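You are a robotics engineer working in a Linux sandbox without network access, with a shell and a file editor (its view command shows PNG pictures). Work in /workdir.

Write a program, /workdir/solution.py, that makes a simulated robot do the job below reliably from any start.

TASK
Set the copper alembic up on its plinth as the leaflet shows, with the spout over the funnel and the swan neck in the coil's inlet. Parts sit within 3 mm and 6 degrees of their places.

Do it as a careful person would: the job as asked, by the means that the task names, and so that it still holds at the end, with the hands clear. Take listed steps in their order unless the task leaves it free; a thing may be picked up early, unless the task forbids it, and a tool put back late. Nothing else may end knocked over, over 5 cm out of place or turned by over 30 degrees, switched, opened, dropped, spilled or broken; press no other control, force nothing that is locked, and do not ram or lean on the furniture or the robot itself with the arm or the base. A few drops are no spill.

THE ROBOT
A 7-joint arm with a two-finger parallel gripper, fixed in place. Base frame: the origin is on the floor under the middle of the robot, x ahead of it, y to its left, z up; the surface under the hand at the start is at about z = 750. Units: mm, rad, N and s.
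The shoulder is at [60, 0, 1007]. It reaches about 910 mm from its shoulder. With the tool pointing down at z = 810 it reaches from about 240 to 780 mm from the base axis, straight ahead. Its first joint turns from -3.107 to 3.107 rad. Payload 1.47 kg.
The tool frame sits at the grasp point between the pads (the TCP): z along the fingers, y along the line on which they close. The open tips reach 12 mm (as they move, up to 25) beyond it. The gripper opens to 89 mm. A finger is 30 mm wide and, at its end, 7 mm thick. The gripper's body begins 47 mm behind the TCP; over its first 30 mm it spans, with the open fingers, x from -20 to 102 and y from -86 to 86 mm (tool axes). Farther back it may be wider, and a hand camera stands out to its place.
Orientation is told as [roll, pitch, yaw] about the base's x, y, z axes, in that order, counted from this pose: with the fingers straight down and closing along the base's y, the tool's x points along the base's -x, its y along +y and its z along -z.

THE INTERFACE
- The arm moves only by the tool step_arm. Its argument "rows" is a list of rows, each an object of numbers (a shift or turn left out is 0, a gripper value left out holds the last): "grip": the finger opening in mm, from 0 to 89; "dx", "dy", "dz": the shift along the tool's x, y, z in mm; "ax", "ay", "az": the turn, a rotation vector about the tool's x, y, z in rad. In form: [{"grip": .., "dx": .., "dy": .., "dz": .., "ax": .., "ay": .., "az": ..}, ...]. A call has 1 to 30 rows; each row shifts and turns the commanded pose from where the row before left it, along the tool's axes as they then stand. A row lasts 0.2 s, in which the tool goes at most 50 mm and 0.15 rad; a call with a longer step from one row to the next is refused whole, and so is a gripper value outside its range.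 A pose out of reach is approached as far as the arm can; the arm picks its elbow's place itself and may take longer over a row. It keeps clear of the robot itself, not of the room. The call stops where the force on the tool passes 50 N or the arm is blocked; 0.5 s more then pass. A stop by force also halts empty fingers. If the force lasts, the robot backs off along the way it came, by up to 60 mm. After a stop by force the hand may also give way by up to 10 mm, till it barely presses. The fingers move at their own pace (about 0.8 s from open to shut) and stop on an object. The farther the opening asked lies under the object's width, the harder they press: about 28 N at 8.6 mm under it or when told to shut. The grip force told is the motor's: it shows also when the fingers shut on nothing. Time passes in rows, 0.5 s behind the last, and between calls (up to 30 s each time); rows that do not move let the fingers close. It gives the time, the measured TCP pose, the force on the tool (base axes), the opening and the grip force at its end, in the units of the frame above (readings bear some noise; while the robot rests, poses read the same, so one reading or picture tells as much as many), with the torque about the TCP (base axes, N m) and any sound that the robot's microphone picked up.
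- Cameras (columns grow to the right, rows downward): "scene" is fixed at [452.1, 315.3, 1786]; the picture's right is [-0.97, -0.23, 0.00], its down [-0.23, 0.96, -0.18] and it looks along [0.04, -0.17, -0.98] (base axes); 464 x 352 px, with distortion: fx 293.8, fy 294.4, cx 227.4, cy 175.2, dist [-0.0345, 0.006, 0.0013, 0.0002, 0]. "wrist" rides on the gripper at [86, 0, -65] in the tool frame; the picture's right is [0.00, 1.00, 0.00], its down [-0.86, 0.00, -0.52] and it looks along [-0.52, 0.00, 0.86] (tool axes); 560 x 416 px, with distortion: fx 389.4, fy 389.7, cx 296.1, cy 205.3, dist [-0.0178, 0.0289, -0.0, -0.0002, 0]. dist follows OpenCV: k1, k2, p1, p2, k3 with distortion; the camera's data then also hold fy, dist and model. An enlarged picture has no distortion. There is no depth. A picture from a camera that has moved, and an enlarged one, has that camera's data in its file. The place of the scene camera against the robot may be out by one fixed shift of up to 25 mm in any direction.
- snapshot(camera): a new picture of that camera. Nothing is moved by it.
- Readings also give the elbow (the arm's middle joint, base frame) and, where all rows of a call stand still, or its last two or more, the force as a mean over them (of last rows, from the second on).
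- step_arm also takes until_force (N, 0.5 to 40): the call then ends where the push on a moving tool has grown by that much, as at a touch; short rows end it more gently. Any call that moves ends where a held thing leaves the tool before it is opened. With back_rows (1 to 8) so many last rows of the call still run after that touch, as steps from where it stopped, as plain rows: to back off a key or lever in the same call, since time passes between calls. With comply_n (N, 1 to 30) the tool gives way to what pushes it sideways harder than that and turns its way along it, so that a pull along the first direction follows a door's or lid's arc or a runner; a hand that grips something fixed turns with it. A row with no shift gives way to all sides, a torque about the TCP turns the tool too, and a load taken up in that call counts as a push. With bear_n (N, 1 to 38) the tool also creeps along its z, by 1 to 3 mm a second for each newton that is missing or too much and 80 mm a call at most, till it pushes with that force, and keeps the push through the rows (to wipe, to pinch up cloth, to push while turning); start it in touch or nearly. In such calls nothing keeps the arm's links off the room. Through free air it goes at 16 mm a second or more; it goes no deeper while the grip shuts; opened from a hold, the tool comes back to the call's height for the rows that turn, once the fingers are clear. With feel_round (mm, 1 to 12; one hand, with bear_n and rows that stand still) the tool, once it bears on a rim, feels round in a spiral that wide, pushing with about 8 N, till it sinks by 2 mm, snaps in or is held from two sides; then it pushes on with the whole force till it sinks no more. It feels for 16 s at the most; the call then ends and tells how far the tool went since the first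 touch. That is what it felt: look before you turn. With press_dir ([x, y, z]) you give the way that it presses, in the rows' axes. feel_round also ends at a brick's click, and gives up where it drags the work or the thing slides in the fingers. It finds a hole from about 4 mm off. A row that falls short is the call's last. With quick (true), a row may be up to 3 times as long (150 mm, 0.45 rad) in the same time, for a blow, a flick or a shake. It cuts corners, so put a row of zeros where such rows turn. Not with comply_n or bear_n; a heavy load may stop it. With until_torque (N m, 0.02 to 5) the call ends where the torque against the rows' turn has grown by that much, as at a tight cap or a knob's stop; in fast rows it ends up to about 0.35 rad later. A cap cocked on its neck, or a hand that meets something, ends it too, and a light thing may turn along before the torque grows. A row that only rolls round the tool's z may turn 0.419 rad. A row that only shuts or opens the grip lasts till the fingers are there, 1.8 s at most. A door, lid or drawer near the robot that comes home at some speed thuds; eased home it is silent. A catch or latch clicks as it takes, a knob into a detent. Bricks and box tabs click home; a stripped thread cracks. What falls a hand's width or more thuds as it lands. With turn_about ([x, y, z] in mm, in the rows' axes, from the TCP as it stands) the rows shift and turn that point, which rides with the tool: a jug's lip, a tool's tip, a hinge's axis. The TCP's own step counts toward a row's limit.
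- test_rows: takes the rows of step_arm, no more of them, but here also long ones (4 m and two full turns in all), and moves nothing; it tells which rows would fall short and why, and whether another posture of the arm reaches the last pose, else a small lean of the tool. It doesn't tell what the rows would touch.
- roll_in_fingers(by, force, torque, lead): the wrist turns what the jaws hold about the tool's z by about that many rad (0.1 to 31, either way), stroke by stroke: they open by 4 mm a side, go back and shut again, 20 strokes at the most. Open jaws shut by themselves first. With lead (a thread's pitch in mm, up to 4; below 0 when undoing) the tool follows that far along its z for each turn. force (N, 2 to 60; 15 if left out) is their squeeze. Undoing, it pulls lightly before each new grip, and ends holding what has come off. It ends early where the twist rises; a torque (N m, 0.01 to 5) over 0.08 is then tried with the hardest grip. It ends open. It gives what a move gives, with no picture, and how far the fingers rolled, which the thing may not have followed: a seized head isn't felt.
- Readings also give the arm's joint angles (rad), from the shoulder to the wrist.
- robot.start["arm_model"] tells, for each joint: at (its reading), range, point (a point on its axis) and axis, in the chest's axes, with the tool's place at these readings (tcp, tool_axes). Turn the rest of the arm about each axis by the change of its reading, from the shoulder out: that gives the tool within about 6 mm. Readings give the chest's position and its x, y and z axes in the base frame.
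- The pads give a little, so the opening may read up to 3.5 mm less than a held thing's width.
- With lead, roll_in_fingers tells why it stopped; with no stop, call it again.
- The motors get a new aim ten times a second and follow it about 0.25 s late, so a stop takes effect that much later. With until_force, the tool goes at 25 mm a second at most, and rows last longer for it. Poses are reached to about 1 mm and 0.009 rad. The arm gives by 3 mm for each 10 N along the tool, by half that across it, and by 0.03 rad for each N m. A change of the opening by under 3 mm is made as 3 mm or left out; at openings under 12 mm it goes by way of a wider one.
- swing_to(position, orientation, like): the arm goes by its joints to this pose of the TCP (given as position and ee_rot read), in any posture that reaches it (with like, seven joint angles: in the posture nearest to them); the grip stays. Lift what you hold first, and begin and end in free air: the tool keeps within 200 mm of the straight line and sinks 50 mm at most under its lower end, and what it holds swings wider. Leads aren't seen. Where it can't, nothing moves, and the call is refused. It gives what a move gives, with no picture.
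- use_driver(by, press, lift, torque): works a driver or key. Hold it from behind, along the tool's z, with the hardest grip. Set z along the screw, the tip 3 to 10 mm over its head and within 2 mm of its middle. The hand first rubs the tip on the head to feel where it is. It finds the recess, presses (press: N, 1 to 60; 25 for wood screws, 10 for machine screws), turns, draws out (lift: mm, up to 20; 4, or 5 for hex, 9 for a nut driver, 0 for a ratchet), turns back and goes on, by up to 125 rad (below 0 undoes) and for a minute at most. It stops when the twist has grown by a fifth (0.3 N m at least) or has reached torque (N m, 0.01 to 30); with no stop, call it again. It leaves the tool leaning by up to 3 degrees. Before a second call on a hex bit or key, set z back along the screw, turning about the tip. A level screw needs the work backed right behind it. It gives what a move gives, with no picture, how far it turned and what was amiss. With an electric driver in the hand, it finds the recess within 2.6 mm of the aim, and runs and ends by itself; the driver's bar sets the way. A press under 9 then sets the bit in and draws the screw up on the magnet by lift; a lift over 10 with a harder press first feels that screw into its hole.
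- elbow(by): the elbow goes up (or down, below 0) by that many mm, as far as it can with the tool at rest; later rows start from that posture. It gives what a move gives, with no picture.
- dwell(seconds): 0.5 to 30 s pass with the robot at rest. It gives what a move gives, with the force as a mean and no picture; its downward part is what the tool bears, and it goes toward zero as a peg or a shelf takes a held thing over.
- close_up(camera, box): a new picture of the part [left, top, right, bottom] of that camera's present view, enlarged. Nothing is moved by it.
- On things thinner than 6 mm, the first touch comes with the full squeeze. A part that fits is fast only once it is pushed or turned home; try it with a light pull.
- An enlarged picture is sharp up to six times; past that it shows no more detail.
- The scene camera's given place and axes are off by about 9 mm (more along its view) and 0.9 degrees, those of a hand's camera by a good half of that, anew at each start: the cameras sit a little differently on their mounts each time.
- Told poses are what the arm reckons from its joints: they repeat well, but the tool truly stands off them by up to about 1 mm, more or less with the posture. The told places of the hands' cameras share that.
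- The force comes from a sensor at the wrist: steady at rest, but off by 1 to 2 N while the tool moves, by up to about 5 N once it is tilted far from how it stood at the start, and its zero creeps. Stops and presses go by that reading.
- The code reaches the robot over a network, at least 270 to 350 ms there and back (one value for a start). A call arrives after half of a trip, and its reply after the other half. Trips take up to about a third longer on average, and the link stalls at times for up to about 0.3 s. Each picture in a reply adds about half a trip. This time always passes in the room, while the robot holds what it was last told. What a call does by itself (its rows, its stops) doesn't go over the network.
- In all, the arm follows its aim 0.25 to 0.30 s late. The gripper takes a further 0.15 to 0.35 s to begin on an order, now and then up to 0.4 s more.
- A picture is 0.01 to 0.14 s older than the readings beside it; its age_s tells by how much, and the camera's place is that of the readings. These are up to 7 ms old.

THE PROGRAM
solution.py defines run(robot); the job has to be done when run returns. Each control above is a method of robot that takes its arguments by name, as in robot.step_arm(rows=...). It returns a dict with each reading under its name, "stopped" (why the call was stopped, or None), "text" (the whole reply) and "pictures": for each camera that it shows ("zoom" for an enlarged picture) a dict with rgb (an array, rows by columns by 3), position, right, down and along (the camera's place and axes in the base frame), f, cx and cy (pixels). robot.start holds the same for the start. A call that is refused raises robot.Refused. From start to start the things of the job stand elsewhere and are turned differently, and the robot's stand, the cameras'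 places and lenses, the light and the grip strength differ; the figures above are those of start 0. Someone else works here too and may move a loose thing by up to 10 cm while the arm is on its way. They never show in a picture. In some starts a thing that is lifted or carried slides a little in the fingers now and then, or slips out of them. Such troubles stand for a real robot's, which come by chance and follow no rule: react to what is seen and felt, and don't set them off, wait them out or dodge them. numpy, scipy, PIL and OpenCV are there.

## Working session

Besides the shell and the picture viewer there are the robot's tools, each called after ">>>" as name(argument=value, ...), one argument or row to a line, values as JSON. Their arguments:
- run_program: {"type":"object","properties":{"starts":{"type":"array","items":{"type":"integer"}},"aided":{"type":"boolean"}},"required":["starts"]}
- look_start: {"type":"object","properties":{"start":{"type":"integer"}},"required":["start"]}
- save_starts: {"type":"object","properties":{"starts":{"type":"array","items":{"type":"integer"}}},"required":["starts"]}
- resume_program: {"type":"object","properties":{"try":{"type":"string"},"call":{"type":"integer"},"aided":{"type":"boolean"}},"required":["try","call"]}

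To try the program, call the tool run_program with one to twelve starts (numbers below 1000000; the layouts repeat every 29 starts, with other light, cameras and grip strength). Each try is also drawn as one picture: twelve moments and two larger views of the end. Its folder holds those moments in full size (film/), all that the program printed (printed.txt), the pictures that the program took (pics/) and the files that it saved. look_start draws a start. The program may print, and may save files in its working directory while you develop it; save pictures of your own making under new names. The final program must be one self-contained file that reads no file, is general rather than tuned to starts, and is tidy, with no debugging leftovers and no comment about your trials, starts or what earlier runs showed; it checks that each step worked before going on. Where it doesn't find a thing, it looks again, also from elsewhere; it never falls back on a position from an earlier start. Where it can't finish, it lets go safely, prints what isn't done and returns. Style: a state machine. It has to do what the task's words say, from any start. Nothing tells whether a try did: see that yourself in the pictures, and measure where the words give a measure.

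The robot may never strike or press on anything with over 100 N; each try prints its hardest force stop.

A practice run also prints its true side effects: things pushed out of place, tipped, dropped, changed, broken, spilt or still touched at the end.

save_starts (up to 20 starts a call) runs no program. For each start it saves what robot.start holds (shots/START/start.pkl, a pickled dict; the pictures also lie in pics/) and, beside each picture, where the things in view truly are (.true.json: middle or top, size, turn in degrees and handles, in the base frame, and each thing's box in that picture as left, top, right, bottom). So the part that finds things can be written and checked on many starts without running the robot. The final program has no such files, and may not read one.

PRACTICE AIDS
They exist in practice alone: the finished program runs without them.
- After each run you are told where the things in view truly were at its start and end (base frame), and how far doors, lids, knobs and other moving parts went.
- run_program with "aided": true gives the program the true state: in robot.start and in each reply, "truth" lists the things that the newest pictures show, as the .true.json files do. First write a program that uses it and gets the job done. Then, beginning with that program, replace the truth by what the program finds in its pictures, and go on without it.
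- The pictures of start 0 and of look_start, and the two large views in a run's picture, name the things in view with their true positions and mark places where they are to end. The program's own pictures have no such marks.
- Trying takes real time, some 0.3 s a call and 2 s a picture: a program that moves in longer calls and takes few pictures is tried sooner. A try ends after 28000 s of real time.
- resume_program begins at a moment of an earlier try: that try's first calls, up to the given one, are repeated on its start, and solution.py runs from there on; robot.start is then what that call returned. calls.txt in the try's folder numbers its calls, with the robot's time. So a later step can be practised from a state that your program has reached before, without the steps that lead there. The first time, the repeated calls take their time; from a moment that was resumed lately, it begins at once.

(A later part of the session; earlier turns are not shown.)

>>> run_program(
  starts=[206,219,223,224,225,227,231,216,207,220],
  aided=true,
)

```text
start 206: the program ran to its end; ended at 231 s after 103 calls; force stops 0; side effects: none; picture: runs/024_start206/film.png
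truly, at the start (base frame, mm): spirit burner middle [856.0, 120.0, 770.0], turned -178.0 degrees; stove ring middle [422.0, 379.0, 783.0], turned 161.0 degrees; copper boiler middle [580.0, 319.0, 792.0], turned 14.0 degrees; copper column middle [371.0, 37.0, 779.0], turned 40.0 degrees; petal sieve middle [597.0, 218.0, 786.0], turned -121.0 degrees; onion helmet middle [457.0, 145.0, 789.0], turned -115.0 degrees; cooler pedestal middle [612.0, -330.0, 802.0], turned -3.0 degrees; receiver phial middle [408.0, -63.0, 785.0], turned 7.0 degrees; phial funnel middle [370.0, 232.0, 767.0], turned -164.0 degrees; cooling bucket middle [503.0, -235.0, 790.0], turned 174.0 degrees; cooling coil middle [406.0, -186.0, 796.0], turned -144.0 degrees; swan neck pipe middle [678.0, -248.0, 801.0], turned -90.0 degrees; dial thermometer middle [464.0, -370.0, 765.0], turned -173.0 degrees; alembic kit board middle [556.0, 0.0, 783.0], turned -90.0 degrees; walnut plinth middle [604.0, 0.0, 769.0], turned -90.0 degrees
truly, at the end (base frame, mm): spirit burner middle [773.0, 28.0, 765.0], turned 151.0 degrees; stove ring middle [422.0, 379.0, 783.0], turned 161.0 degrees; copper boiler middle [580.0, 319.0, 792.0], turned 14.0 degrees; copper column middle [371.0, 37.0, 779.0], turned 40.0 degrees; petal sieve middle [597.0, 218.0, 786.0], turned -121.0 degrees; onion helmet middle [457.0, 145.0, 789.0], turned -115.0 degrees; cooler pedestal middle [612.0, -330.0, 802.0], turned -3.0 degrees; phial funnel middle [370.0, 232.0, 767.0], turned -164.0 degrees; cooling bucket middle [503.0, -235.0, 790.0], turned 174.0 degrees; cooling coil middle [406.0, -186.0, 796.0], turned -144.0 degrees; swan neck pipe middle [678.0, -248.0, 801.0], turned -90.0 degrees; dial thermometer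 middle [464.0, -370.0, 765.0], turned -173.0 degrees; walnut plinth middle [603.0, 0.0, 769.0], turned -90.0 degrees; alembic kit board middle [556.0, 0.0, 783.0], turned -90.0 degrees; alembic leaflet middle [872.0, -198.0, 883.0], turned -93.0 degrees
carry: the arm stopped: stopped in row 10: the held thing left the tool; the commanded pose is now the measured one
The burner is not where it was.
carry: the arm stopped: stopped in row 15: the held thing left the tool; the commanded pose is now the measured one
The burner is not where it was.
The burner cannot be reached as it lies.
The burner cannot be reached as it lies.
The burner cannot be reached as it lies.
The burner cannot be reached as it lies.
Not done: burner, stove ring, boiler, column, sieve, helmet, pedestal, phial, funnel, bucket, coil, swan neck, thermometer

start 219: the program ran to its end; ended at 862 s after 453 calls; force stops 0; side effects: none; picture: runs/024_start219/film.png
truly, at the start (base frame, mm): spirit burner middle [537.0, 315.0, 779.0], turned -71.0 degrees; stove ring middle [513.0, 245.0, 785.0], turned -90.0 degrees; copper boiler middle [676.0, 304.0, 792.0], turned -4.0 degrees; copper column middle [439.0, 224.0, 783.0], turned 67.0 degrees; petal sieve middle [424.0, 107.0, 783.0], turned 14.0 degrees; onion helmet middle [507.0, 8.0, 789.0], turned 29.0 degrees; cooler pedestal middle [643.0, -358.0, 802.0], turned 79.0 degrees; receiver phial middle [563.0, 102.0, 785.0], turned 6.0 degrees; phial funnel middle [417.0, -329.0, 767.0], turned -65.0 degrees; cooling bucket middle [502.0, -415.0, 790.0], turned -125.0 degrees; cooling coil middle [676.0, -245.0, 796.0], turned 163.0 degrees; swan neck pipe middle [729.0, -298.0, 801.0], turned -90.0 degrees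; dial thermometer middle [464.0, -132.0, 765.0], turned 179.0 degrees; alembic kit board middle [606.0, -50.0, 783.0], turned -90.0 degrees; walnut plinth middle [654.0, -50.0, 769.0], turned -90.0 degrees
truly, at the end (base frame, mm): spirit burner middle [653.0, 40.0, 793.0], turned 4.0 degrees; stove ring middle [654.0, 40.0, 799.0], turned -90.0 degrees; copper boiler middle [655.0, 40.0, 853.0], turned -35.0 degrees; copper column middle [655.0, 39.0, 903.0], turned 52.0 degrees; onion helmet middle [655.0, 40.0, 949.0], turned 149.0 degrees; cooler pedestal middle [654.0, -100.0, 816.0], turned 138.0 degrees; receiver phial middle [653.0, -158.0, 799.0], turned 171.0 degrees; phial funnel middle [654.0, -158.0, 830.0], turned -125.0 degrees; cooling bucket middle [654.0, -117.0, 885.0], turned -90.0 degrees; cooling coil middle [654.0, -100.0, 899.0], turned -89.0 degrees; swan neck pipe middle [654.0, -28.0, 965.0], turned -90.0 degrees; dial thermometer middle [654.0, 40.0, 1012.0], turned -90.0 degrees; alembic kit board middle [606.0, -50.0, 783.0], turned -90.0 degrees; walnut plinth middle [654.0, -50.0, 769.0], turned -90.0 degrees; alembic leaflet middle [921.0, -174.0, 883.0], turned -89.0 degrees
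The alembic is set up.

start 223: the program ran to its end; ended at 824 s after 429 calls; force stops 0; side effects: none; picture: runs/024_start223/film.png
truly, at the start (base frame, mm): spirit burner middle [455.0, -14.0, 779.0], turned -92.0 degrees; stove ring middle [414.0, 395.0, 785.0], turned -90.0 degrees; copper boiler middle [522.0, 414.0, 792.0], turned 160.0 degrees; copper column middle [317.0, 414.0, 778.0], turned -168.0 degrees; petal sieve middle [447.0, 223.0, 786.0], turned -161.0 degrees; onion helmet middle [662.0, 240.0, 789.0], turned -23.0 degrees; cooler pedestal middle [540.0, -111.0, 802.0], turned -92.0 degrees; receiver phial middle [476.0, -179.0, 785.0], turned 75.0 degrees; phial funnel middle [441.0, -122.0, 776.0], turned 84.0 degrees; cooling bucket middle [537.0, -279.0, 790.0], turned -141.0 degrees; cooling coil middle [434.0, 56.0, 796.0], turned 12.0 degrees; swan neck pipe middle [628.0, -148.0, 801.0], turned -90.0 degrees; dial thermometer middle [349.0, -10.0, 765.0], turned 176.0 degrees; alembic kit board middle [506.0, 100.0, 783.0], turned -90.0 degrees; walnut plinth middle [554.0, 100.0, 769.0], turned -90.0 degrees
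truly, at the end (base frame, mm): stove ring middle [555.0, 191.0, 799.0], turned -90.0 degrees; copper boiler middle [555.0, 191.0, 853.0], turned 130.0 degrees; copper column middle [555.0, 190.0, 903.0], turned -179.0 degrees; onion helmet middle [554.0, 190.0, 949.0], turned 82.0 degrees; cooler pedestal middle [554.0, 50.0, 816.0], turned -76.0 degrees; receiver phial middle [554.0, -8.0, 799.0], turned 24.0 degrees; phial funnel middle [554.0, -8.0, 830.0], turned 25.0 degrees; cooling bucket middle [554.0, 32.0, 885.0], turned -89.0 degrees; cooling coil middle [553.0, 49.0, 899.0], turned -88.0 degrees; swan neck pipe middle [554.0, 123.0, 965.0], turned -90.0 degrees; dial thermometer middle [554.0, 191.0, 1012.0], turned -89.0 degrees; alembic kit board middle [506.0, 100.0, 783.0], turned -90.0 degrees; walnut plinth middle [554.0, 100.0, 769.0], turned -90.0 degrees; alembic leaflet middle [815.0, -68.0, 883.0], turned -96.0 degrees
The alembic is set up.

start 224: the program ran to its end; ended at 2213 s after 1246 calls; force stops 0; side effects: none; picture: runs/024_start224/film.png
truly, at the start (base frame, mm): spirit burner middle [635.0, 432.0, 776.0], turned -82.0 degrees; stove ring middle [560.0, 447.0, 781.0], turned -26.0 degrees; copper boiler middle [583.0, 323.0, 792.0], turned 5.0 degrees; copper column middle [822.0, 168.0, 774.0], turned -61.0 degrees; petal sieve middle [474.0, 114.0, 786.0], turned 19.0 degrees; onion helmet middle [759.0, 283.0, 789.0], turned -147.0 degrees; cooler pedestal middle [480.0, -291.0, 802.0], turned 111.0 degrees; receiver phial middle [570.0, 230.0, 785.0], turned 35.0 degrees; phial funnel middle [567.0, -317.0, 776.0], turned 179.0 degrees; cooling bucket middle [527.0, -45.0, 790.0],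 turned 140.0 degrees; cooling coil middle [647.0, -209.0, 796.0], turned 160.0 degrees; swan neck pipe middle [729.0, -198.0, 801.0], turned -90.0 degrees; dial thermometer middle [643.0, -300.0, 765.0], turned -46.0 degrees
truly, at the end (base frame, mm): spirit burner middle [653.0, 141.0, 793.0], turned -83.0 degrees; stove ring middle [654.0, 139.0, 799.0], turned -30.0 degrees; copper boiler middle [655.0, 139.0, 853.0], turned -10.0 degrees; copper column middle [656.0, 139.0, 903.0], turned -8.0 degrees; onion helmet middle [656.0, 139.0, 949.0], turned 121.0 degrees; cooler pedestal middle [654.0, 0.0, 816.0], turned 140.0 degrees; receiver phial middle [654.0, -58.0, 799.0], turned -69.0 degrees; cooling bucket middle [652.0, -15.0, 885.0], turned -100.0 degrees; cooling coil middle [657.0, 2.0, 899.0], turned -91.0 degrees; swan neck pipe middle [629.0, 33.0, 782.0], turned 118.0 degrees; dial thermometer middle [643.0, -300.0, 765.0], turned -46.0 degrees; walnut plinth middle [654.0, 50.0, 769.0], turned -90.0 degrees; alembic kit board middle [606.0, 50.0, 783.0], turned -90.0 degrees; alembic leaflet middle [928.0, -121.0, 883.0], turned -87.0 degrees
carry: no free way
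carry: no free way
carry: no free way
carry: no free way
carry: no free way
carry: no free way
carry: no free way
carry: no free way
carry: no free way
carry: no free way
carry: no free way
carry: no free way
carry: no free way
carry: no free way
carry: no free way
carry: no free way
carry: no free way
carry: no free way
carry: no free way
carry: no free way
carry: no free way
carry: no free way
carry: no free way
carry: no free way
carry: no free way
carry: no free way
carry: no free way
carry: no free way
carry: no free way
carry: no free way
carry: no free way
carry: no free way
carry: no free way
carry: no free way
carry: no free way
carry: no free way
carry: no free way
carry: no free way
carry: no free way
carry: no free way
carry: no free way
carry: no free way
carry: no free way
carry: no free way
carry: no free way
carry: no free way
carry: no free way
carry: no free way
carry: no free way
carry: no free way
carry: no free way
carry: no free way
carry: no free way
carry: no free way
carry: no free way
carry: no free way
carry: no free way
carry: no free way
carry: no free way
carry: no free way
carry: no free way
Not done: coil, swan neck, thermometer

start 225: the program ran to its end; ended at 56 s after 27 calls; force stops 0; side effects: none; picture: runs/024_start225/film.png
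truly, at the start (base frame, mm): spirit burner middle [444.0, 57.0, 779.0], turned -101.0 degrees; stove ring middle [747.0, 186.0, 785.0], turned -137.0 degrees; copper boiler middle [639.0, 185.0, 792.0], turned -90.0 degrees; copper column middle [581.0, 302.0, 774.0], turned 162.0 degrees; petal sieve middle [416.0, -43.0, 782.0], turned -22.0 degrees; onion helmet middle [547.0, 177.0, 789.0], turned 69.0 degrees; cooler pedestal middle [565.0, -396.0, 802.0], turned 7.0 degrees; receiver phial middle [659.0, -332.0, 785.0], turned 104.0 degrees; phial funnel middle [508.0, -112.0, 776.0], turned -5.0 degrees; cooling bucket middle [478.0, -399.0, 790.0], turned 106.0 degrees; cooling coil middle [463.0, -278.0, 796.0], turned -33.0 degrees; swan neck pipe middle [728.0, -348.0, 801.0], turned -90.0 degrees; dial thermometer middle [452.0, -173.0, 765.0], turned 124.0 degrees
truly, at the end (base frame, mm): spirit burner middle [444.0, 57.0, 779.0], turned -101.0 degrees; stove ring middle [747.0, 186.0, 785.0], turned -137.0 degrees; copper boiler middle [639.0, 185.0, 792.0], turned -90.0 degrees; copper column middle [581.0, 302.0, 774.0], turned 162.0 degrees; petal sieve middle [416.0, -43.0, 782.0], turned -22.0 degrees; onion helmet middle [547.0, 177.0, 789.0], turned 69.0 degrees; cooler pedestal middle [565.0, -396.0, 802.0], turned 7.0 degrees; receiver phial middle [659.0, -332.0, 785.0], turned 104.0 degrees; phial funnel middle [508.0, -112.0, 776.0], turned -5.0 degrees; cooling bucket middle [478.0, -399.0, 790.0], turned 106.0 degrees; cooling coil middle [463.0, -278.0, 796.0], turned -33.0 degrees; swan neck pipe middle [728.0, -348.0, 801.0], turned -90.0 degrees; dial thermometer middle [452.0, -173.0, 765.0], turned 124.0 degrees
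find_plinth: the plinth is not to be seen
find_plinth: the plinth is not to be seen
find_plinth: the plinth is not to be seen
Not done: burner, stove ring, boiler, column, sieve, helmet, pedestal, phial, funnel, bucket, coil, swan neck, thermometer

start 227: the program ran to its end; ended at 10382 s after 7713 calls; force stops 0; side effects: none; picture: runs/024_start227/film.png
truly, at the start (base frame, mm): spirit burner middle [470.0, 136.0, 775.0], turned -67.0 degrees; stove ring middle [552.0, 387.0, 785.0], turned 17.0 degrees; copper boiler middle [512.0, 251.0, 792.0], turned 150.0 degrees; copper column middle [568.0, 20.0, 783.0], turned -118.0 degrees; petal sieve middle [469.0, -52.0, 782.0], turned -43.0 degrees; onion helmet middle [582.0, 116.0, 789.0], turned -140.0 degrees; cooler pedestal middle [683.0, -164.0, 802.0], turned -93.0 degrees; receiver phial middle [464.0, -248.0, 776.0], turned 73.0 degrees; phial funnel middle [600.0, -58.0, 776.0], turned 8.0 degrees; cooling bucket middle [713.0, -280.0, 790.0], turned -81.0 degrees; cooling coil middle [575.0, -142.0, 796.0], turned 24.0 degrees; swan neck pipe middle [779.0, -198.0, 801.0], turned -90.0 degrees; dial thermometer middle [814.0, -254.0, 765.0], turned -74.0 degrees; alembic kit board middle [656.0, 50.0, 783.0], turned -90.0 degrees; walnut plinth middle [703.0, 50.0, 769.0], turned -90.0 degrees
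truly, at the end (base frame, mm): copper boiler middle [704.0, 141.0, 853.0], turned 136.0 degrees; copper column middle [705.0, 141.0, 903.0], turned 151.0 degrees; onion helmet middle [705.0, 141.0, 949.0], turned -65.0 degrees; cooler pedestal middle [704.0, 1.0, 816.0], turned -78.0 degrees; receiver phial middle [704.0, -57.0, 799.0], turned 14.0 degrees; phial funnel middle [704.0, -58.0, 830.0], turned -52.0 degrees; cooling bucket middle [703.0, -16.0, 885.0], turned -90.0 degrees; cooling coil middle [704.0, 0.0, 899.0], turned -89.0 degrees; swan neck pipe middle [704.0, 73.0, 965.0], turned -91.0 degrees; dial thermometer middle [707.0, -301.0, 765.0], turned -104.0 degrees; alembic kit board middle [656.0, 50.0, 783.0], turned -90.0 degrees; walnut plinth middle [704.0, 50.0, 769.0], turned -90.0 degrees; alembic leaflet middle [1015.0, -88.0, 883.0], turned -91.0 degrees
 does not go home
insert: the thermometer does not go home
insert: the thermometer does not go home
insert: the thermometer does not go home
insert: the thermometer does not go home
insert: the thermometer does not go home
insert: the thermometer does not go home
insert: the thermometer does not go home
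insert: the thermometer does not go home
insert: the thermometer does not go home
insert: the thermometer does not go home
insert: the thermometer does not go home
insert: the thermometer does not go home
insert: the thermometer does not go home
insert: the thermometer does not go home
insert: the thermometer does not go home
insert: the thermometer does not go home
insert: the thermometer does not go home
insert: the thermometer does not go home
insert: the thermometer does not go home
insert: the thermometer does not go home
insert: the thermometer does not go home
insert: the thermometer does not go home
insert: the thermometer does not go home
insert: the thermometer does not go home
insert: the thermometer does not go home
insert: the thermometer does not go home
insert: the thermometer does not go home
insert: the thermometer does not go home
insert: the thermometer does not go home
insert: the thermometer does not go home
insert: the thermometer does not go home
insert: the thermometer does not go home
insert: the thermometer does not go home
insert: the thermometer does not go home
insert: the thermometer does not go home
insert: the thermometer does not go home
insert: the thermometer does not go home
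insert: the thermometer does not go home
insert: the thermometer does not go home
insert: the thermometer does not go home
insert: the thermometer does not go home
insert: the thermometer does not go home
insert: the thermometer does not go home
insert: the thermometer does not go home
insert: the thermometer does not go home
insert: the thermometer does not go home
insert: the thermometer does not go home
insert: the thermometer does not go home
insert: the thermometer does not go home
insert: the thermometer does not go home
insert: the thermometer does not go home
insert: the thermometer does not go home
insert: the thermometer does not go home
insert: the thermometer does not go home
insert: the thermometer does not go home
insert: the thermometer does not go home
insert: the thermometer does not go home
insert: the thermometer does not go home
insert: the thermometer does not go home
insert: the thermometer does not go home
Not done: thermometer

start 231: the program ran to its end; ended at 1030 s after 533 calls; force stops 0; side effects: none; picture: runs/024_start231/film.png
truly, at the start (base frame, mm): spirit burner middle [535.0, 173.0, 779.0], turned 44.0 degrees; stove ring middle [461.0, 353.0, 785.0], turned -97.0 degrees; copper boiler middle [685.0, 351.0, 792.0], turned -60.0 degrees; copper column middle [807.0, 202.0, 774.0], turned -138.0 degrees; petal sieve middle [445.0, 153.0, 786.0], turned 137.0 degrees; onion helmet middle [638.0, 225.0, 789.0], turned -84.0 degrees; cooler pedestal middle [648.0, -277.0, 802.0], turned -49.0 degrees; receiver phial middle [522.0, 261.0, 785.0], turned -177.0 degrees; phial funnel middle [430.0, 8.0, 767.0], turned -6.0 degrees; cooling bucket middle [595.0, -386.0, 786.0], turned -4.0 degrees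; cooling coil middle [422.0, -334.0, 792.0], turned -116.0 degrees; swan neck pipe middle [729.0, -248.0, 801.0], turned -90.0 degrees; dial thermometer middle [735.0, -118.0, 765.0], turned 171.0 degrees; alembic kit board middle [606.0, 0.0, 783.0], turned -90.0 degrees; walnut plinth middle [654.0, 0.0, 769.0], turned -90.0 degrees
truly, at the end (base frame, mm): spirit burner middle [653.0, 91.0, 793.0], turned 44.0 degrees; stove ring middle [654.0, 91.0, 799.0], turned -30.0 degrees; copper boiler middle [654.0, 91.0, 853.0], turned -76.0 degrees; copper column middle [655.0, 91.0, 903.0], turned -99.0 degrees; onion helmet middle [655.0, 91.0, 949.0], turned -163.0 degrees; cooler pedestal middle [654.0, -50.0, 816.0], turned -19.0 degrees; receiver phial middle [653.0, -108.0, 799.0], turned 87.0 degrees; phial funnel middle [652.0, -108.0, 830.0], turned -65.0 degrees; cooling bucket middle [654.0, -67.0, 885.0], turned -90.0 degrees; cooling coil middle [654.0, -50.0, 899.0], turned -90.0 degrees; swan neck pipe middle [655.0, 24.0, 965.0], turned -90.0 degrees; dial thermometer middle [655.0, 92.0, 1012.0], turned -90.0 degrees; alembic kit board middle [606.0, 0.0, 783.0], turned -90.0 degrees; walnut plinth middle [654.0, 0.0, 769.0], turned -90.0 degrees
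The thermometer is not where it was.
grasp: things have changed round the coil
grasp: the hand met something at the thermometer
The alembic is set up.

start 216: the program ran to its end; ended at 872 s after 449 calls; force stops 0; side effects: none; picture: runs/024_start216/film.png
truly, at the start (base frame, mm): spirit burner middle [442.0, 289.0, 779.0], turned 17.0 degrees; stove ring middle [413.0, 418.0, 785.0], turned -93.0 degrees; copper boiler middle [513.0, 435.0, 789.0], turned -18.0 degrees; copper column middle [558.0, 253.0, 783.0], turned 135.0 degrees; petal sieve middle [322.0, -123.0, 782.0], turned -103.0 degrees; onion helmet middle [616.0, 374.0, 789.0], turned 7.0 degrees; cooler pedestal middle [447.0, -115.0, 802.0], turned -124.0 degrees; receiver phial middle [369.0, 72.0, 785.0], turned -46.0 degrees; phial funnel middle [458.0, 165.0, 776.0], turned 60.0 degrees; cooling bucket middle [360.0, -19.0, 790.0], turned -80.0 degrees; cooling coil middle [322.0, -195.0, 793.0], turned 71.0 degrees; swan neck pipe middle [628.0, -198.0, 801.0], turned -90.0 degrees; dial thermometer middle [571.0, -141.0, 765.0], turned -155.0 degrees; alembic kit board middle [506.0, 50.0, 783.0], turned -90.0 degrees; walnut plinth middle [554.0, 50.0, 769.0], turned -90.0 degrees
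truly, at the end (base frame, mm): stove ring middle [554.0, 140.0, 799.0], turned -30.0 degrees; copper boiler middle [554.0, 140.0, 853.0], turned 72.0 degrees; copper column middle [554.0, 140.0, 903.0], turned 120.0 degrees; onion helmet middle [554.0, 141.0, 949.0], turned 37.0 degrees; cooler pedestal middle [553.0, 0.0, 816.0], turned -109.0 degrees; receiver phial middle [554.0, -57.0, 799.0], turned -171.0 degrees; phial funnel middle [554.0, -58.0, 830.0], turned -105.0 degrees; cooling bucket middle [553.0, -17.0, 885.0], turned -89.0 degrees; cooling coil middle [553.0, 0.0, 899.0], turned -90.0 degrees; swan neck pipe middle [554.0, 73.0, 965.0], turned -90.0 degrees; dial thermometer middle [554.0, 141.0, 1012.0], turned -90.0 degrees; alembic kit board middle [506.0, 50.0, 783.0], turned -90.0 degrees; walnut plinth middle [554.0, 50.0, 769.0], turned -90.0 degrees; alembic leaflet middle [837.0, -51.0, 883.0], turned -86.0 degrees
The alembic is set up.

start 207: the program ran to its end; ended at 931 s after 486 calls; force stops 0; side effects: none; picture: runs/024_start207/film.png
truly, at the start (base frame, mm): spirit burner middle [474.0, -72.0, 775.0], turned -15.0 degrees; stove ring middle [531.0, 382.0, 783.0], turned -107.0 degrees; copper boiler middle [696.0, 348.0, 792.0], turned -138.0 degrees; copper column middle [559.0, 268.0, 783.0], turned 26.0 degrees; petal sieve middle [473.0, 140.0, 783.0], turned 76.0 degrees; onion helmet middle [847.0, 180.0, 784.0], turned -50.0 degrees; cooler pedestal middle [539.0, 25.0, 802.0], turned -63.0 degrees; receiver phial middle [740.0, -224.0, 785.0], turned 179.0 degrees; phial funnel middle [585.0, 153.0, 776.0], turned -77.0 degrees; cooling bucket middle [528.0, -351.0, 790.0],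 turned 89.0 degrees; cooling coil middle [592.0, -178.0, 796.0], turned -159.0 degrees; swan neck pipe middle [778.0, -248.0, 801.0], turned -90.0 degrees; dial thermometer middle [643.0, -271.0, 765.0], turned -147.0 degrees
truly, at the end (base frame, mm): stove ring middle [703.0, 91.0, 799.0], turned 90.0 degrees; copper boiler middle [703.0, 91.0, 853.0], turned -131.0 degrees; copper column middle [704.0, 91.0, 903.0], turned 11.0 degrees; onion helmet middle [703.0, 91.0, 949.0], turned 39.0 degrees; cooler pedestal middle [704.0, -50.0, 816.0], turned -63.0 degrees; receiver phial middle [703.0, -108.0, 799.0], turned -121.0 degrees; phial funnel middle [703.0, -108.0, 830.0], turned -168.0 degrees; cooling bucket middle [704.0, -68.0, 885.0], turned -90.0 degrees; cooling coil middle [704.0, -50.0, 899.0], turned -90.0 degrees; swan neck pipe middle [703.0, 23.0, 965.0], turned -90.0 degrees; dial thermometer middle [703.0, 91.0, 1012.0], turned -90.0 degrees; alembic kit board middle [656.0, 0.0, 783.0], turned -90.0 degrees; walnut plinth middle [704.0, 0.0, 769.0], turned -90.0 degrees
carry: the arm stopped: stopped in row 6: the held thing left the tool; the commanded pose is now the measured one
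The boiler is not where it was.
grasp: the arm stopped: stopped in row 5: the held thing left the tool; the commanded pose is now the measured one
The coil is not where it was.
The alembic is set up.

start 220: the program ran to its end; ended at 838 s after 438 calls; force stops 0; side effects: none; picture: runs/024_start220/film.png
truly, at the start (base frame, mm): spirit burner middle [496.0, 432.0, 776.0], turned -76.0 degrees; stove ring middle [409.0, 345.0, 785.0], turned 111.0 degrees; copper boiler middle [711.0, 352.0, 792.0], turned -163.0 degrees; copper column middle [580.0, 381.0, 783.0], turned -41.0 degrees; petal sieve middle [406.0, 197.0, 786.0], turned 103.0 degrees; onion helmet middle [707.0, 178.0, 789.0], turned 49.0 degrees; cooler pedestal middle [619.0, -181.0, 802.0], turned -64.0 degrees; receiver phial middle [483.0, -25.0, 785.0], turned 79.0 degrees; phial funnel middle [462.0, 146.0, 776.0], turned -93.0 degrees; cooling bucket middle [438.0, -238.0, 790.0], turned 20.0 degrees; cooling coil middle [534.0, -347.0, 787.0], turned 104.0 degrees; swan neck pipe middle [679.0, -198.0, 801.0], turned -90.0 degrees; dial thermometer middle [438.0, -157.0, 765.0], turned -79.0 degrees; alembic kit board middle [556.0, 50.0, 783.0], turned -90.0 degrees; walnut plinth middle [603.0, 50.0, 769.0], turned -90.0 degrees
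truly, at the end (base frame, mm): stove ring middle [603.0, 139.0, 799.0], turned 90.0 degrees; copper boiler middle [603.0, 140.0, 853.0], turned -73.0 degrees; copper column middle [603.0, 141.0, 903.0], turned -56.0 degrees; onion helmet middle [603.0, 141.0, 949.0], turned 50.0 degrees; cooler pedestal middle [604.0, 1.0, 816.0], turned -50.0 degrees; receiver phial middle [603.0, -58.0, 799.0], turned -41.0 degrees; phial funnel middle [604.0, -58.0, 830.0], turned 179.0 degrees; cooling bucket middle [604.0, -16.0, 885.0], turned -90.0 degrees; cooling coil middle [605.0, 1.0, 899.0], turned -89.0 degrees; swan neck pipe middle [604.0, 72.0, 965.0], turned -90.0 degrees; dial thermometer middle [603.0, 141.0, 1012.0], turned -90.0 degrees; alembic kit board middle [556.0, 50.0, 783.0], turned -90.0 degrees; walnut plinth middle [604.0, 50.0, 769.0], turned -90.0 degrees
The alembic is set up.
```

```bash
cd /workdir; grep -h "FINAL\|END cpu" runs/024_start*/log.txt | cut -c1-200; echo; cut -c1-200 runs/024_start206/log.txt | head -90; cat src/h_board.py
```

```text
 229.9 #103 END cpu 110 rss 277
 229.9 #103 FINAL burn 183.2 t129 stov 341.4/11 t18 boil 238.2 colu 268.3 t17 siev 182.9 helm 224.2 pede 280.5 phia 200.6 funn 417.0 buck 218.2/-96 coil 260.6/-54 swan 325.9/0 ther 541.0/-83 t90
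 930.5 #486 END cpu 160 rss 277
 930.5 #486 FINAL burn 1.1 stov 1.4/0 boil 1.5 colu 1.0 siev 1.5 helm 1.7 pede 0.1 phia 1.0 funn 1.0 buck 2.1/0 coil 0.0/0 swan 1.8/0 ther 2.0/0
 871.1 #448 END cpu 157 rss 276
 871.1 #448 FINAL burn 0.5 stov 0.1/0 boil 0.5 colu 0.0 siev 0.5 helm 1.4 pede 1.0 phia 1.0 funn 0.0 buck 1.5/1 coil 1.0/0 swan 1.5/0 ther 1.8/0
 861.6 #453 END cpu 145 rss 277
 861.6 #453 FINAL burn 1.1 stov 0.1/0 boil 1.1 colu 1.4 siev 1.1 helm 1.4 pede 0.1 phia 1.0 funn 0.0 buck 1.1/0 coil 0.0/1 swan 1.6/0 ther 1.5/0
 837.7 #438 END cpu 146 rss 277
 837.7 #438 FINAL burn 1.1 stov 1.4/0 boil 1.1 colu 1.4 siev 1.5 helm 1.7 pede 1.0 phia 1.0 funn 0.0 buck 0.1/0 coil 1.4/1 swan 1.6/0 ther 2.0/0
 823.5 #428 END cpu 149 rss 275
 823.5 #428 FINAL burn 0.5 stov 1.4/0 boil 1.5 colu 1.0 siev 1.5 helm 1.0 pede 0.1 phia 0.0 funn 0.0 buck 2.1/1 coil 1.4/2 swan 1.5/0 ther 1.8/1
2213.1 #1246 END cpu 370 rss 276
2213.1 #1246 FINAL burn 1.5 stov 1.0/0 boil 1.1 colu 2.2 siev 2.3 helm 2.4 pede 0.1 phia 0.0 funn 1.4 buck 2.2/-10 coil 79.0/-1 t2 swan 190.3/-152 t93 ther 505.4/44 t90
  54.9 #27 END cpu 15 rss 139
10382.2 #7713 END cpu 351 rss 566
10382.2 #7713 FINAL burn 1.1 stov 1.0/0 boil 1.1 colu 1.4 siev 1.1 helm 1.7 pede 1.0 phia 1.0 funn 0.0 buck 1.0/0 coil 0.0/1 swan 1.5/-1 ther 448.0/-20 t10
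1029.8 #533 END cpu 179 rss 276
1029.8 #533 FINAL burn 1.5 stov 1.0/0 boil 1.1 colu 1.4 siev 1.1 helm 1.7 pede 0.1 phia 1.0 funn 2.0 buck 1.1/0 coil 0.0/0 swan 2.3/0 ther 2.7/0

   0.0 #0 FIND_PLINTH 
   6.2 #3 SURVEY 
  46.6 #28    swing 2.9s move 0.17 dq[-0.28  0.    0.28 -0.   -0.    0.    0.  ] e[ 0.18 -0.39  0.14] None
  49.0 #31    fit0 leaflet         leaflet     v[7, 8, 9, 10, 11, 12, 13, 14] sup 0.78 n 1593 d[ 1.47 -7.7  -0.02] r[0.01 0.   0.9 ]
  49.0 #31    found [7, 8, 9, 10, 11, 12, 13, 14] [('burner', 0.69, ''), ('stove ring', 0.65, ''), ('boiler', 0.71, ''), ('column', 0.68, ''), ('sieve', 0.78, ''), ('helmet', 0.67, ''), ('pedestal', 0
  49.0 #31    mount [5.92 2.21 7.03] plinth [603.5    0.27 772.79] missing [] {'thermometer': np.float64(10.690541746639992)}
  49.0 #31 INSPECT burner
  85.6 #35    fit1 <genexpr>       burner      v[15, 16] sup 0.72 n  509 d[0.13 0.09 0.37] r[0.31 0.18 0.  ]
  85.6 #35    plan cost 5.1 w40 lean 30>30 src[855.7  120.72 749.4 ] tilt 0 dst[603.47  90.27 772.85] tcp[-0.28 -1.03 37.35]
  85.6 #35    seen truth[856. 120. 770.] y-178.0 t0 err[-0.28  0.72 -0.1 ] myyaw-90 mytilt0
  85.6 #35 GRASP burner
  93.5 #38    fit2 grasp           burner      v[17] sup 0.69 n  243 d[ 0.21 -0.35 -0.03] r[ 0.01 -0.06 -0.  ]
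  95.4 #39    feel touched=False left[ 1.1  -0.07  0.79] df[0.4 0.1 0.4] 
  97.9 #40    feel touched=False left[0.51 0.04 1.48] df[-0.3 -0.2 -0.2] 
  99.6 #41    grip 0 gap 38.9 force 28.1 f[-0.2  0.3  0.6] dz -1.2 q[ 0.17  1.17  0.04  0.93 -0.44  0.61 -2.4 ]
 101.6 #43    fit3 look_at_load    burner      v[18] sup 0.72 n  203 d[-0.39  0.32 -0.49] r[ 0.05 -0.31  0.09]
 101.6 #43 CARRY burner
 107.1 #44    STOP time_s: 107.1
position: [794.1, 80.8, 819.9]
ee_rot: [0.173, -0.161, -1.347]
ft_force: [-0.1, 0.1, 0.3]
torque: [0.0, 0.0, 0.01]
finger_gap: 0.0
gripper_force: 15.3
joint angles: [0.182, 1.0, -0.065, 1.007, -0.113, 0.953, -1.597]
elbow: [331.1, 45.9, 1121.0]
joints allow a turn about the tool's z of: [5.061, -1.571]
chest position: [0.1, 0.1, 1007.1]
chest axes: [[1.0, 0.0, 0.0], [0.0, 1.0, 0.0], 
 107.1 #44    !! Setback('the arm stopped: stopped in row 10: the held thing left the tool; the commanded pose is now the measured one')
 107.1 #44    PRINT carry: the arm stopped: stopped in row 10: the held thing left the tool; the commanded pose is now the measured one
 107.1 #44 RECOVER burner
 107.1 #44    PRINT The burner is not where it was.
 109.8 #45    feel touched=False left[-0.38  0.44 -0.24] df[ 0.1  0.1 -0.2] 
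 112.4 #46    feel touched=False left[0.02 0.54 0.36] df[-0.1 -0.2  0.1] 
 112.4 #46 SEARCH burner
 117.7 #48    grip 89.0 gap 88.9 force 0.0 f[-0.2  0.2  0.3] dz 0.1 q[ 0.05  0.22 -0.01  1.91 -0.    0.47  0.01]
 125.1 #54    swing 2.4s move 0.67 dq[-0.04 -0.    0.04  0.   -0.02 -0.01  0.01] e[ 0.58 -3.14 -0.03] None
 125.1 #55    found [19, 20, 21, 22] [('burner', 0.74, array([807.99, 118.25, 764.17]), 'truth[808. 118. 770.] y138.0 t0 err[0.06 0.35 0.07] myyaw-90 mytilt1')]
 125.1 #55 INSPECT burner
 134.6 #59    fit4 <genexpr>       burner      v[23, 24] sup 0.73 n  510 d[ 0.03  0.18 -0.42] r[ 0.54 -0.64 -0.  ]
 134.6 #59    found [23, 24] [('burner', 0.76, array([808.09, 118.51, 763.77]), 'truth[808. 118. 770.] y138.0 t0 err[ 0.1   0.55 -0.33] myyaw-90 mytilt0')]
 134.6 #59    fit5 <genexpr>       burner      v[23, 24] sup 0.72 n  510 d[-0.   -0.02 -0.03] r[-0.05  0.02  0.  ]
 134.6 #59    plan cost 4.9 w40 lean 20>20 src[808.06 118.5  749.15] tilt 0 dst[603.47  90.27 772.85] tcp[-2.18  2.18 37.17]
 134.6 #59    seen truth[808. 118. 770.] y138.0 t0 err[ 0.09  0.53 -0.35] myyaw-90 mytilt0
 134.6 #59 GRASP burner
 142.4 #62    fit6 grasp           burner      v[25] sup 0.70 n  253 d[0.26 0.18 0.01] r[-0.02 -0.02  0.  ]
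 144.3 #63    feel touched=False left[ 0.46  1.03 -0.83] df[-0.2  0.   0. ] 
 146.8 #64    feel touched=False left[ 0.84  0.96 -0.43] df[0.3 0.1 0.1] 
 148.5 #65    grip 0 gap 40.0 force 27.4 f[-0.6 -0.1  0.2] dz 0.1 q[ 0.12  1.09 -0.02  0.99  0.32  0.81  2.28]
 150.4 #67    fit7 look_at_load    burner      v[26] sup 0.79 n  212 d[-0.29 -0.12 -0.41] r[ 0.03 -0.28 -0.06]
 150.4 #67 CARRY burner
 155.8 #68    STOP time_s: 155.8
position: [693.1, 114.5, 860.8]
ee_rot: [0.019, -0.133, 2.321]
ft_force: [-0.1, -0.1, 0.2]
torque: [0.02, -0.03, -0.01]
finger_gap: 0.0
gripper_force: 22.1
joint angles: [0.051, 0.791, 0.15, 1.192, -0.007, 1.253, 0.984]
elbow: [303.7, 20.1, 1176.2]
joints allow a turn about the tool's z of: [2.269, -4.363]
chest position: [0.1, 0.1, 1007.1]
chest axes: [[1.0, 0.0, 0.0], [0.0, 1.0, 0.
 155.8 #68    !! Setback('the arm stopped: stopped in row 15: the held thing left the tool; the commanded pose is now the measured one')
 155.8 #68    PRINT carry: the arm stopped: stopped in row 15: the held thing left the tool; the commanded pose is now the measured one
 155.8 #68 RECOVER burner
 155.8 #68    PRINT The burner is not where it was.
 158.4 #69    feel touched=False left[-0.38 -0.27 -0.02] df[0.2 0.  0. ] 
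 159.5 #70    feel touched=False left[-0.38 -0.37  0.08] df[-0.2  0.1 -0.1] 
 159.5 #70 SEARCH burner
 164.4 #72    grip 89.0 gap 88.9 force 0.0 f[-0.2  0.   0.4] dz 0.1 q[ 0.17 -0.02  0.05  2.31 -0.07  0.44 -0.67]
 167.6 #75    fit8 <genexpr>       burner      v[27, 28] sup 0.48 n  446 d[ 0.6   0.66 -2.24] r[ 2.11  4.68 -0.01]
 167.6 #75    fit9 <genexpr>       burner      v[27, 28] sup 0.52 n  507 d[ 3.79  0.15 -4.81] r[-2.33 -0.92 -3.21]
 167.6 #75    fit10 <genexpr>       burner      v[27, 28] sup 0.52 n  507 d[ 3.79  0.15 -4.81] r[-2.33 -0.92 -3.21]
 167.6 #75    fit11 <genexpr>       burner      v[27, 28] sup 0.52 n  497 d[ 0.63 -0.23 -4.32] r[1.69 3.42 0.02]
 167.6 #75    fit12 <genexpr>       burner      v[27, 28] sup 0.49 n  500 d[-1.16 -0.88 -4.18] r[ 1.54  0.69 -2.38]
 167.6 #75    fit13 <genexpr>       burner      v[27, 28] sup 0.49 n  500 d[-1.16 -0.88 -4.18] r[ 1.54  0.69 -2.38]
 167.6 #75    fit14 <genexpr>       burner      v[27, 28] sup 0.51 n  505 d[-0.64  0.44 -4.42] r[-3.68 -2.73  2.62]
 167.6 #75    fit15 <genexpr>       burner      v[27, 28] sup 0.51 n  505 d[-0.64  0.44 -4.42] r[-3.68 -2.73  2.62]
 167.6 #75    fit16 <genexpr>       burner      v[27, 28] sup 0.48 n  513 d[ 2.91  0.6  -5.76] r[-2.54 -4.77 -0.73]
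 167.6 #75    fit17 <genexpr>       burner      v[27, 28] sup 0.48 n  513 d[ 2.91  0.6  -5.76] r[-2.54 -4.77 -0.73]
 167.6 #75    fit18 <genexpr>       burner      v[27, 28] sup 0.48 n  446 d[ 0.6   0.66 -2.24] r[ 2.11  4.68 -0.01]
 177.8 #83    found [29, 30, 31, 32] [('burner', 0.62, array([770.  ,  24.35, 767.59]), 'truth[773.  28. 765.] y151.0 t129 err[-0.09 -0.11 -1.13] myyaw143 mytilt129')]
 177.8 #83 REVIEW burner
 186.0 #87 INSPECT burner
 193.8 #91    fit19 <genexpr>       burner      v[35, 36] sup 0.72 n  416 d[-0.28  0.15  0.16] r[-0.06  0.13  0.13]
 193.8 #91    found [35, 36] [('burner', 0.42, array([767.64,  23.94, 769.12]), 'truth[773.  28. 765.] y151.0 t129 err[-4.98 -4.17 10.01] myyaw-90 mytilt4')]
 193.8 #91    fit20 <genexpr>       burner      v[35, 36] sup 0.23 n  516 d[-0.59 -1.54  2.47] r[ 2.68 -4.31 -0.37]
 193.8 #91    seen truth[773.  28. 765.] y151.0 t129 err[-0.37  0.04 -0.97] myyaw143 mytilt129
# ---------------------------------------------------------- finding the board

TABLE_HEIGHT = 750.0


def ground_grid(frame, low, high, cell, z):
    """The points of a level grid in a frame, as rows (y) by columns (x)."""
    xs, ys = np.meshgrid(np.arange(low[0], high[0], cell), np.arange(low[1], high[1], cell))
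    return apply(frame, np.stack([xs, ys, np.full_like(xs, z)], -1))


def greenness(rgb):
    logs = np.log(rgb.astype(np.float32) + 6)
    return logs[..., 1] - logs[..., 0]


def spot_plinth(view):
    """The plinth's pose from one picture, as a dark slab on the green mat, or None."""
    cell, frame = 3.0, shift(*view.pose[:2, 3], TABLE_HEIGHT - TABLE_Z)
    green, best = np.clip(greenness(view.rgb), -0.3, 0.3), (-np.inf, None)
    stamp = np.full((51, 111), 1 / (51 * 111 - 33 * 93), np.float32)
    stamp[9:-9, 9:-9] = -1 / (33 * 93)
    for angle in np.arange(0, np.pi, 0.06):
        grid = ground_grid(frame @ turn(angle * Z), (-650, -650), (650, 650), cell, 0)
        pixels = view.project(grid)
        score = cv2.filter2D(sample(green, pixels) * view.covers(pixels), -1, stamp)
        if score.max() > best[0]:
            best = score.max(), pose(grid.reshape(-1, 3)[score.argmax()]) @ turn(angle * Z)
    fits = [fit_pose([view], PLINTH, best[1] @ turn(flip * Z), (8, 8, 6, 0.01, 0.01, 0.04), (5, 3, 1.5, 1), 3.0)
            for flip in (0, np.pi)]
    place, fit = max(fits, key=lambda found: found[1].support)
    return place if best[0] > 0.3 and fit.support > 0.4 else None


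def calibrate(views, guess):
    """The camera's seat on its mount and the poses of the board and the plinth."""
    def solution(values):
        plinth = guess @ nudge(values[6:12])
        return nudge(values[:6]), plinth @ nudge([*values[12:14], 0, 0, 0, values[14]]), plinth

    def poses_of(values):
        mount, board, plinth = solution(values)
        return [(view.told @ mount, plinth if shape is PLINTH else board) for view, shape in pairs]

    pairs = list(itertools.product(views, (PLINTH, MAT_SHEET, HOLDERS)))
    leeway = (4, 4, 7, 0.01, 0.01, 0.01, 8, 8, 4, 0.002, 0.002, 0.02, 1, 1, 0.005)
    fit = fit_edges(pairs, poses_of, leeway, (7, 4, 2.5, 1.5, 0.8, 0.5, 0.4), 4.0)
    return *solution(fit.values), fit
```

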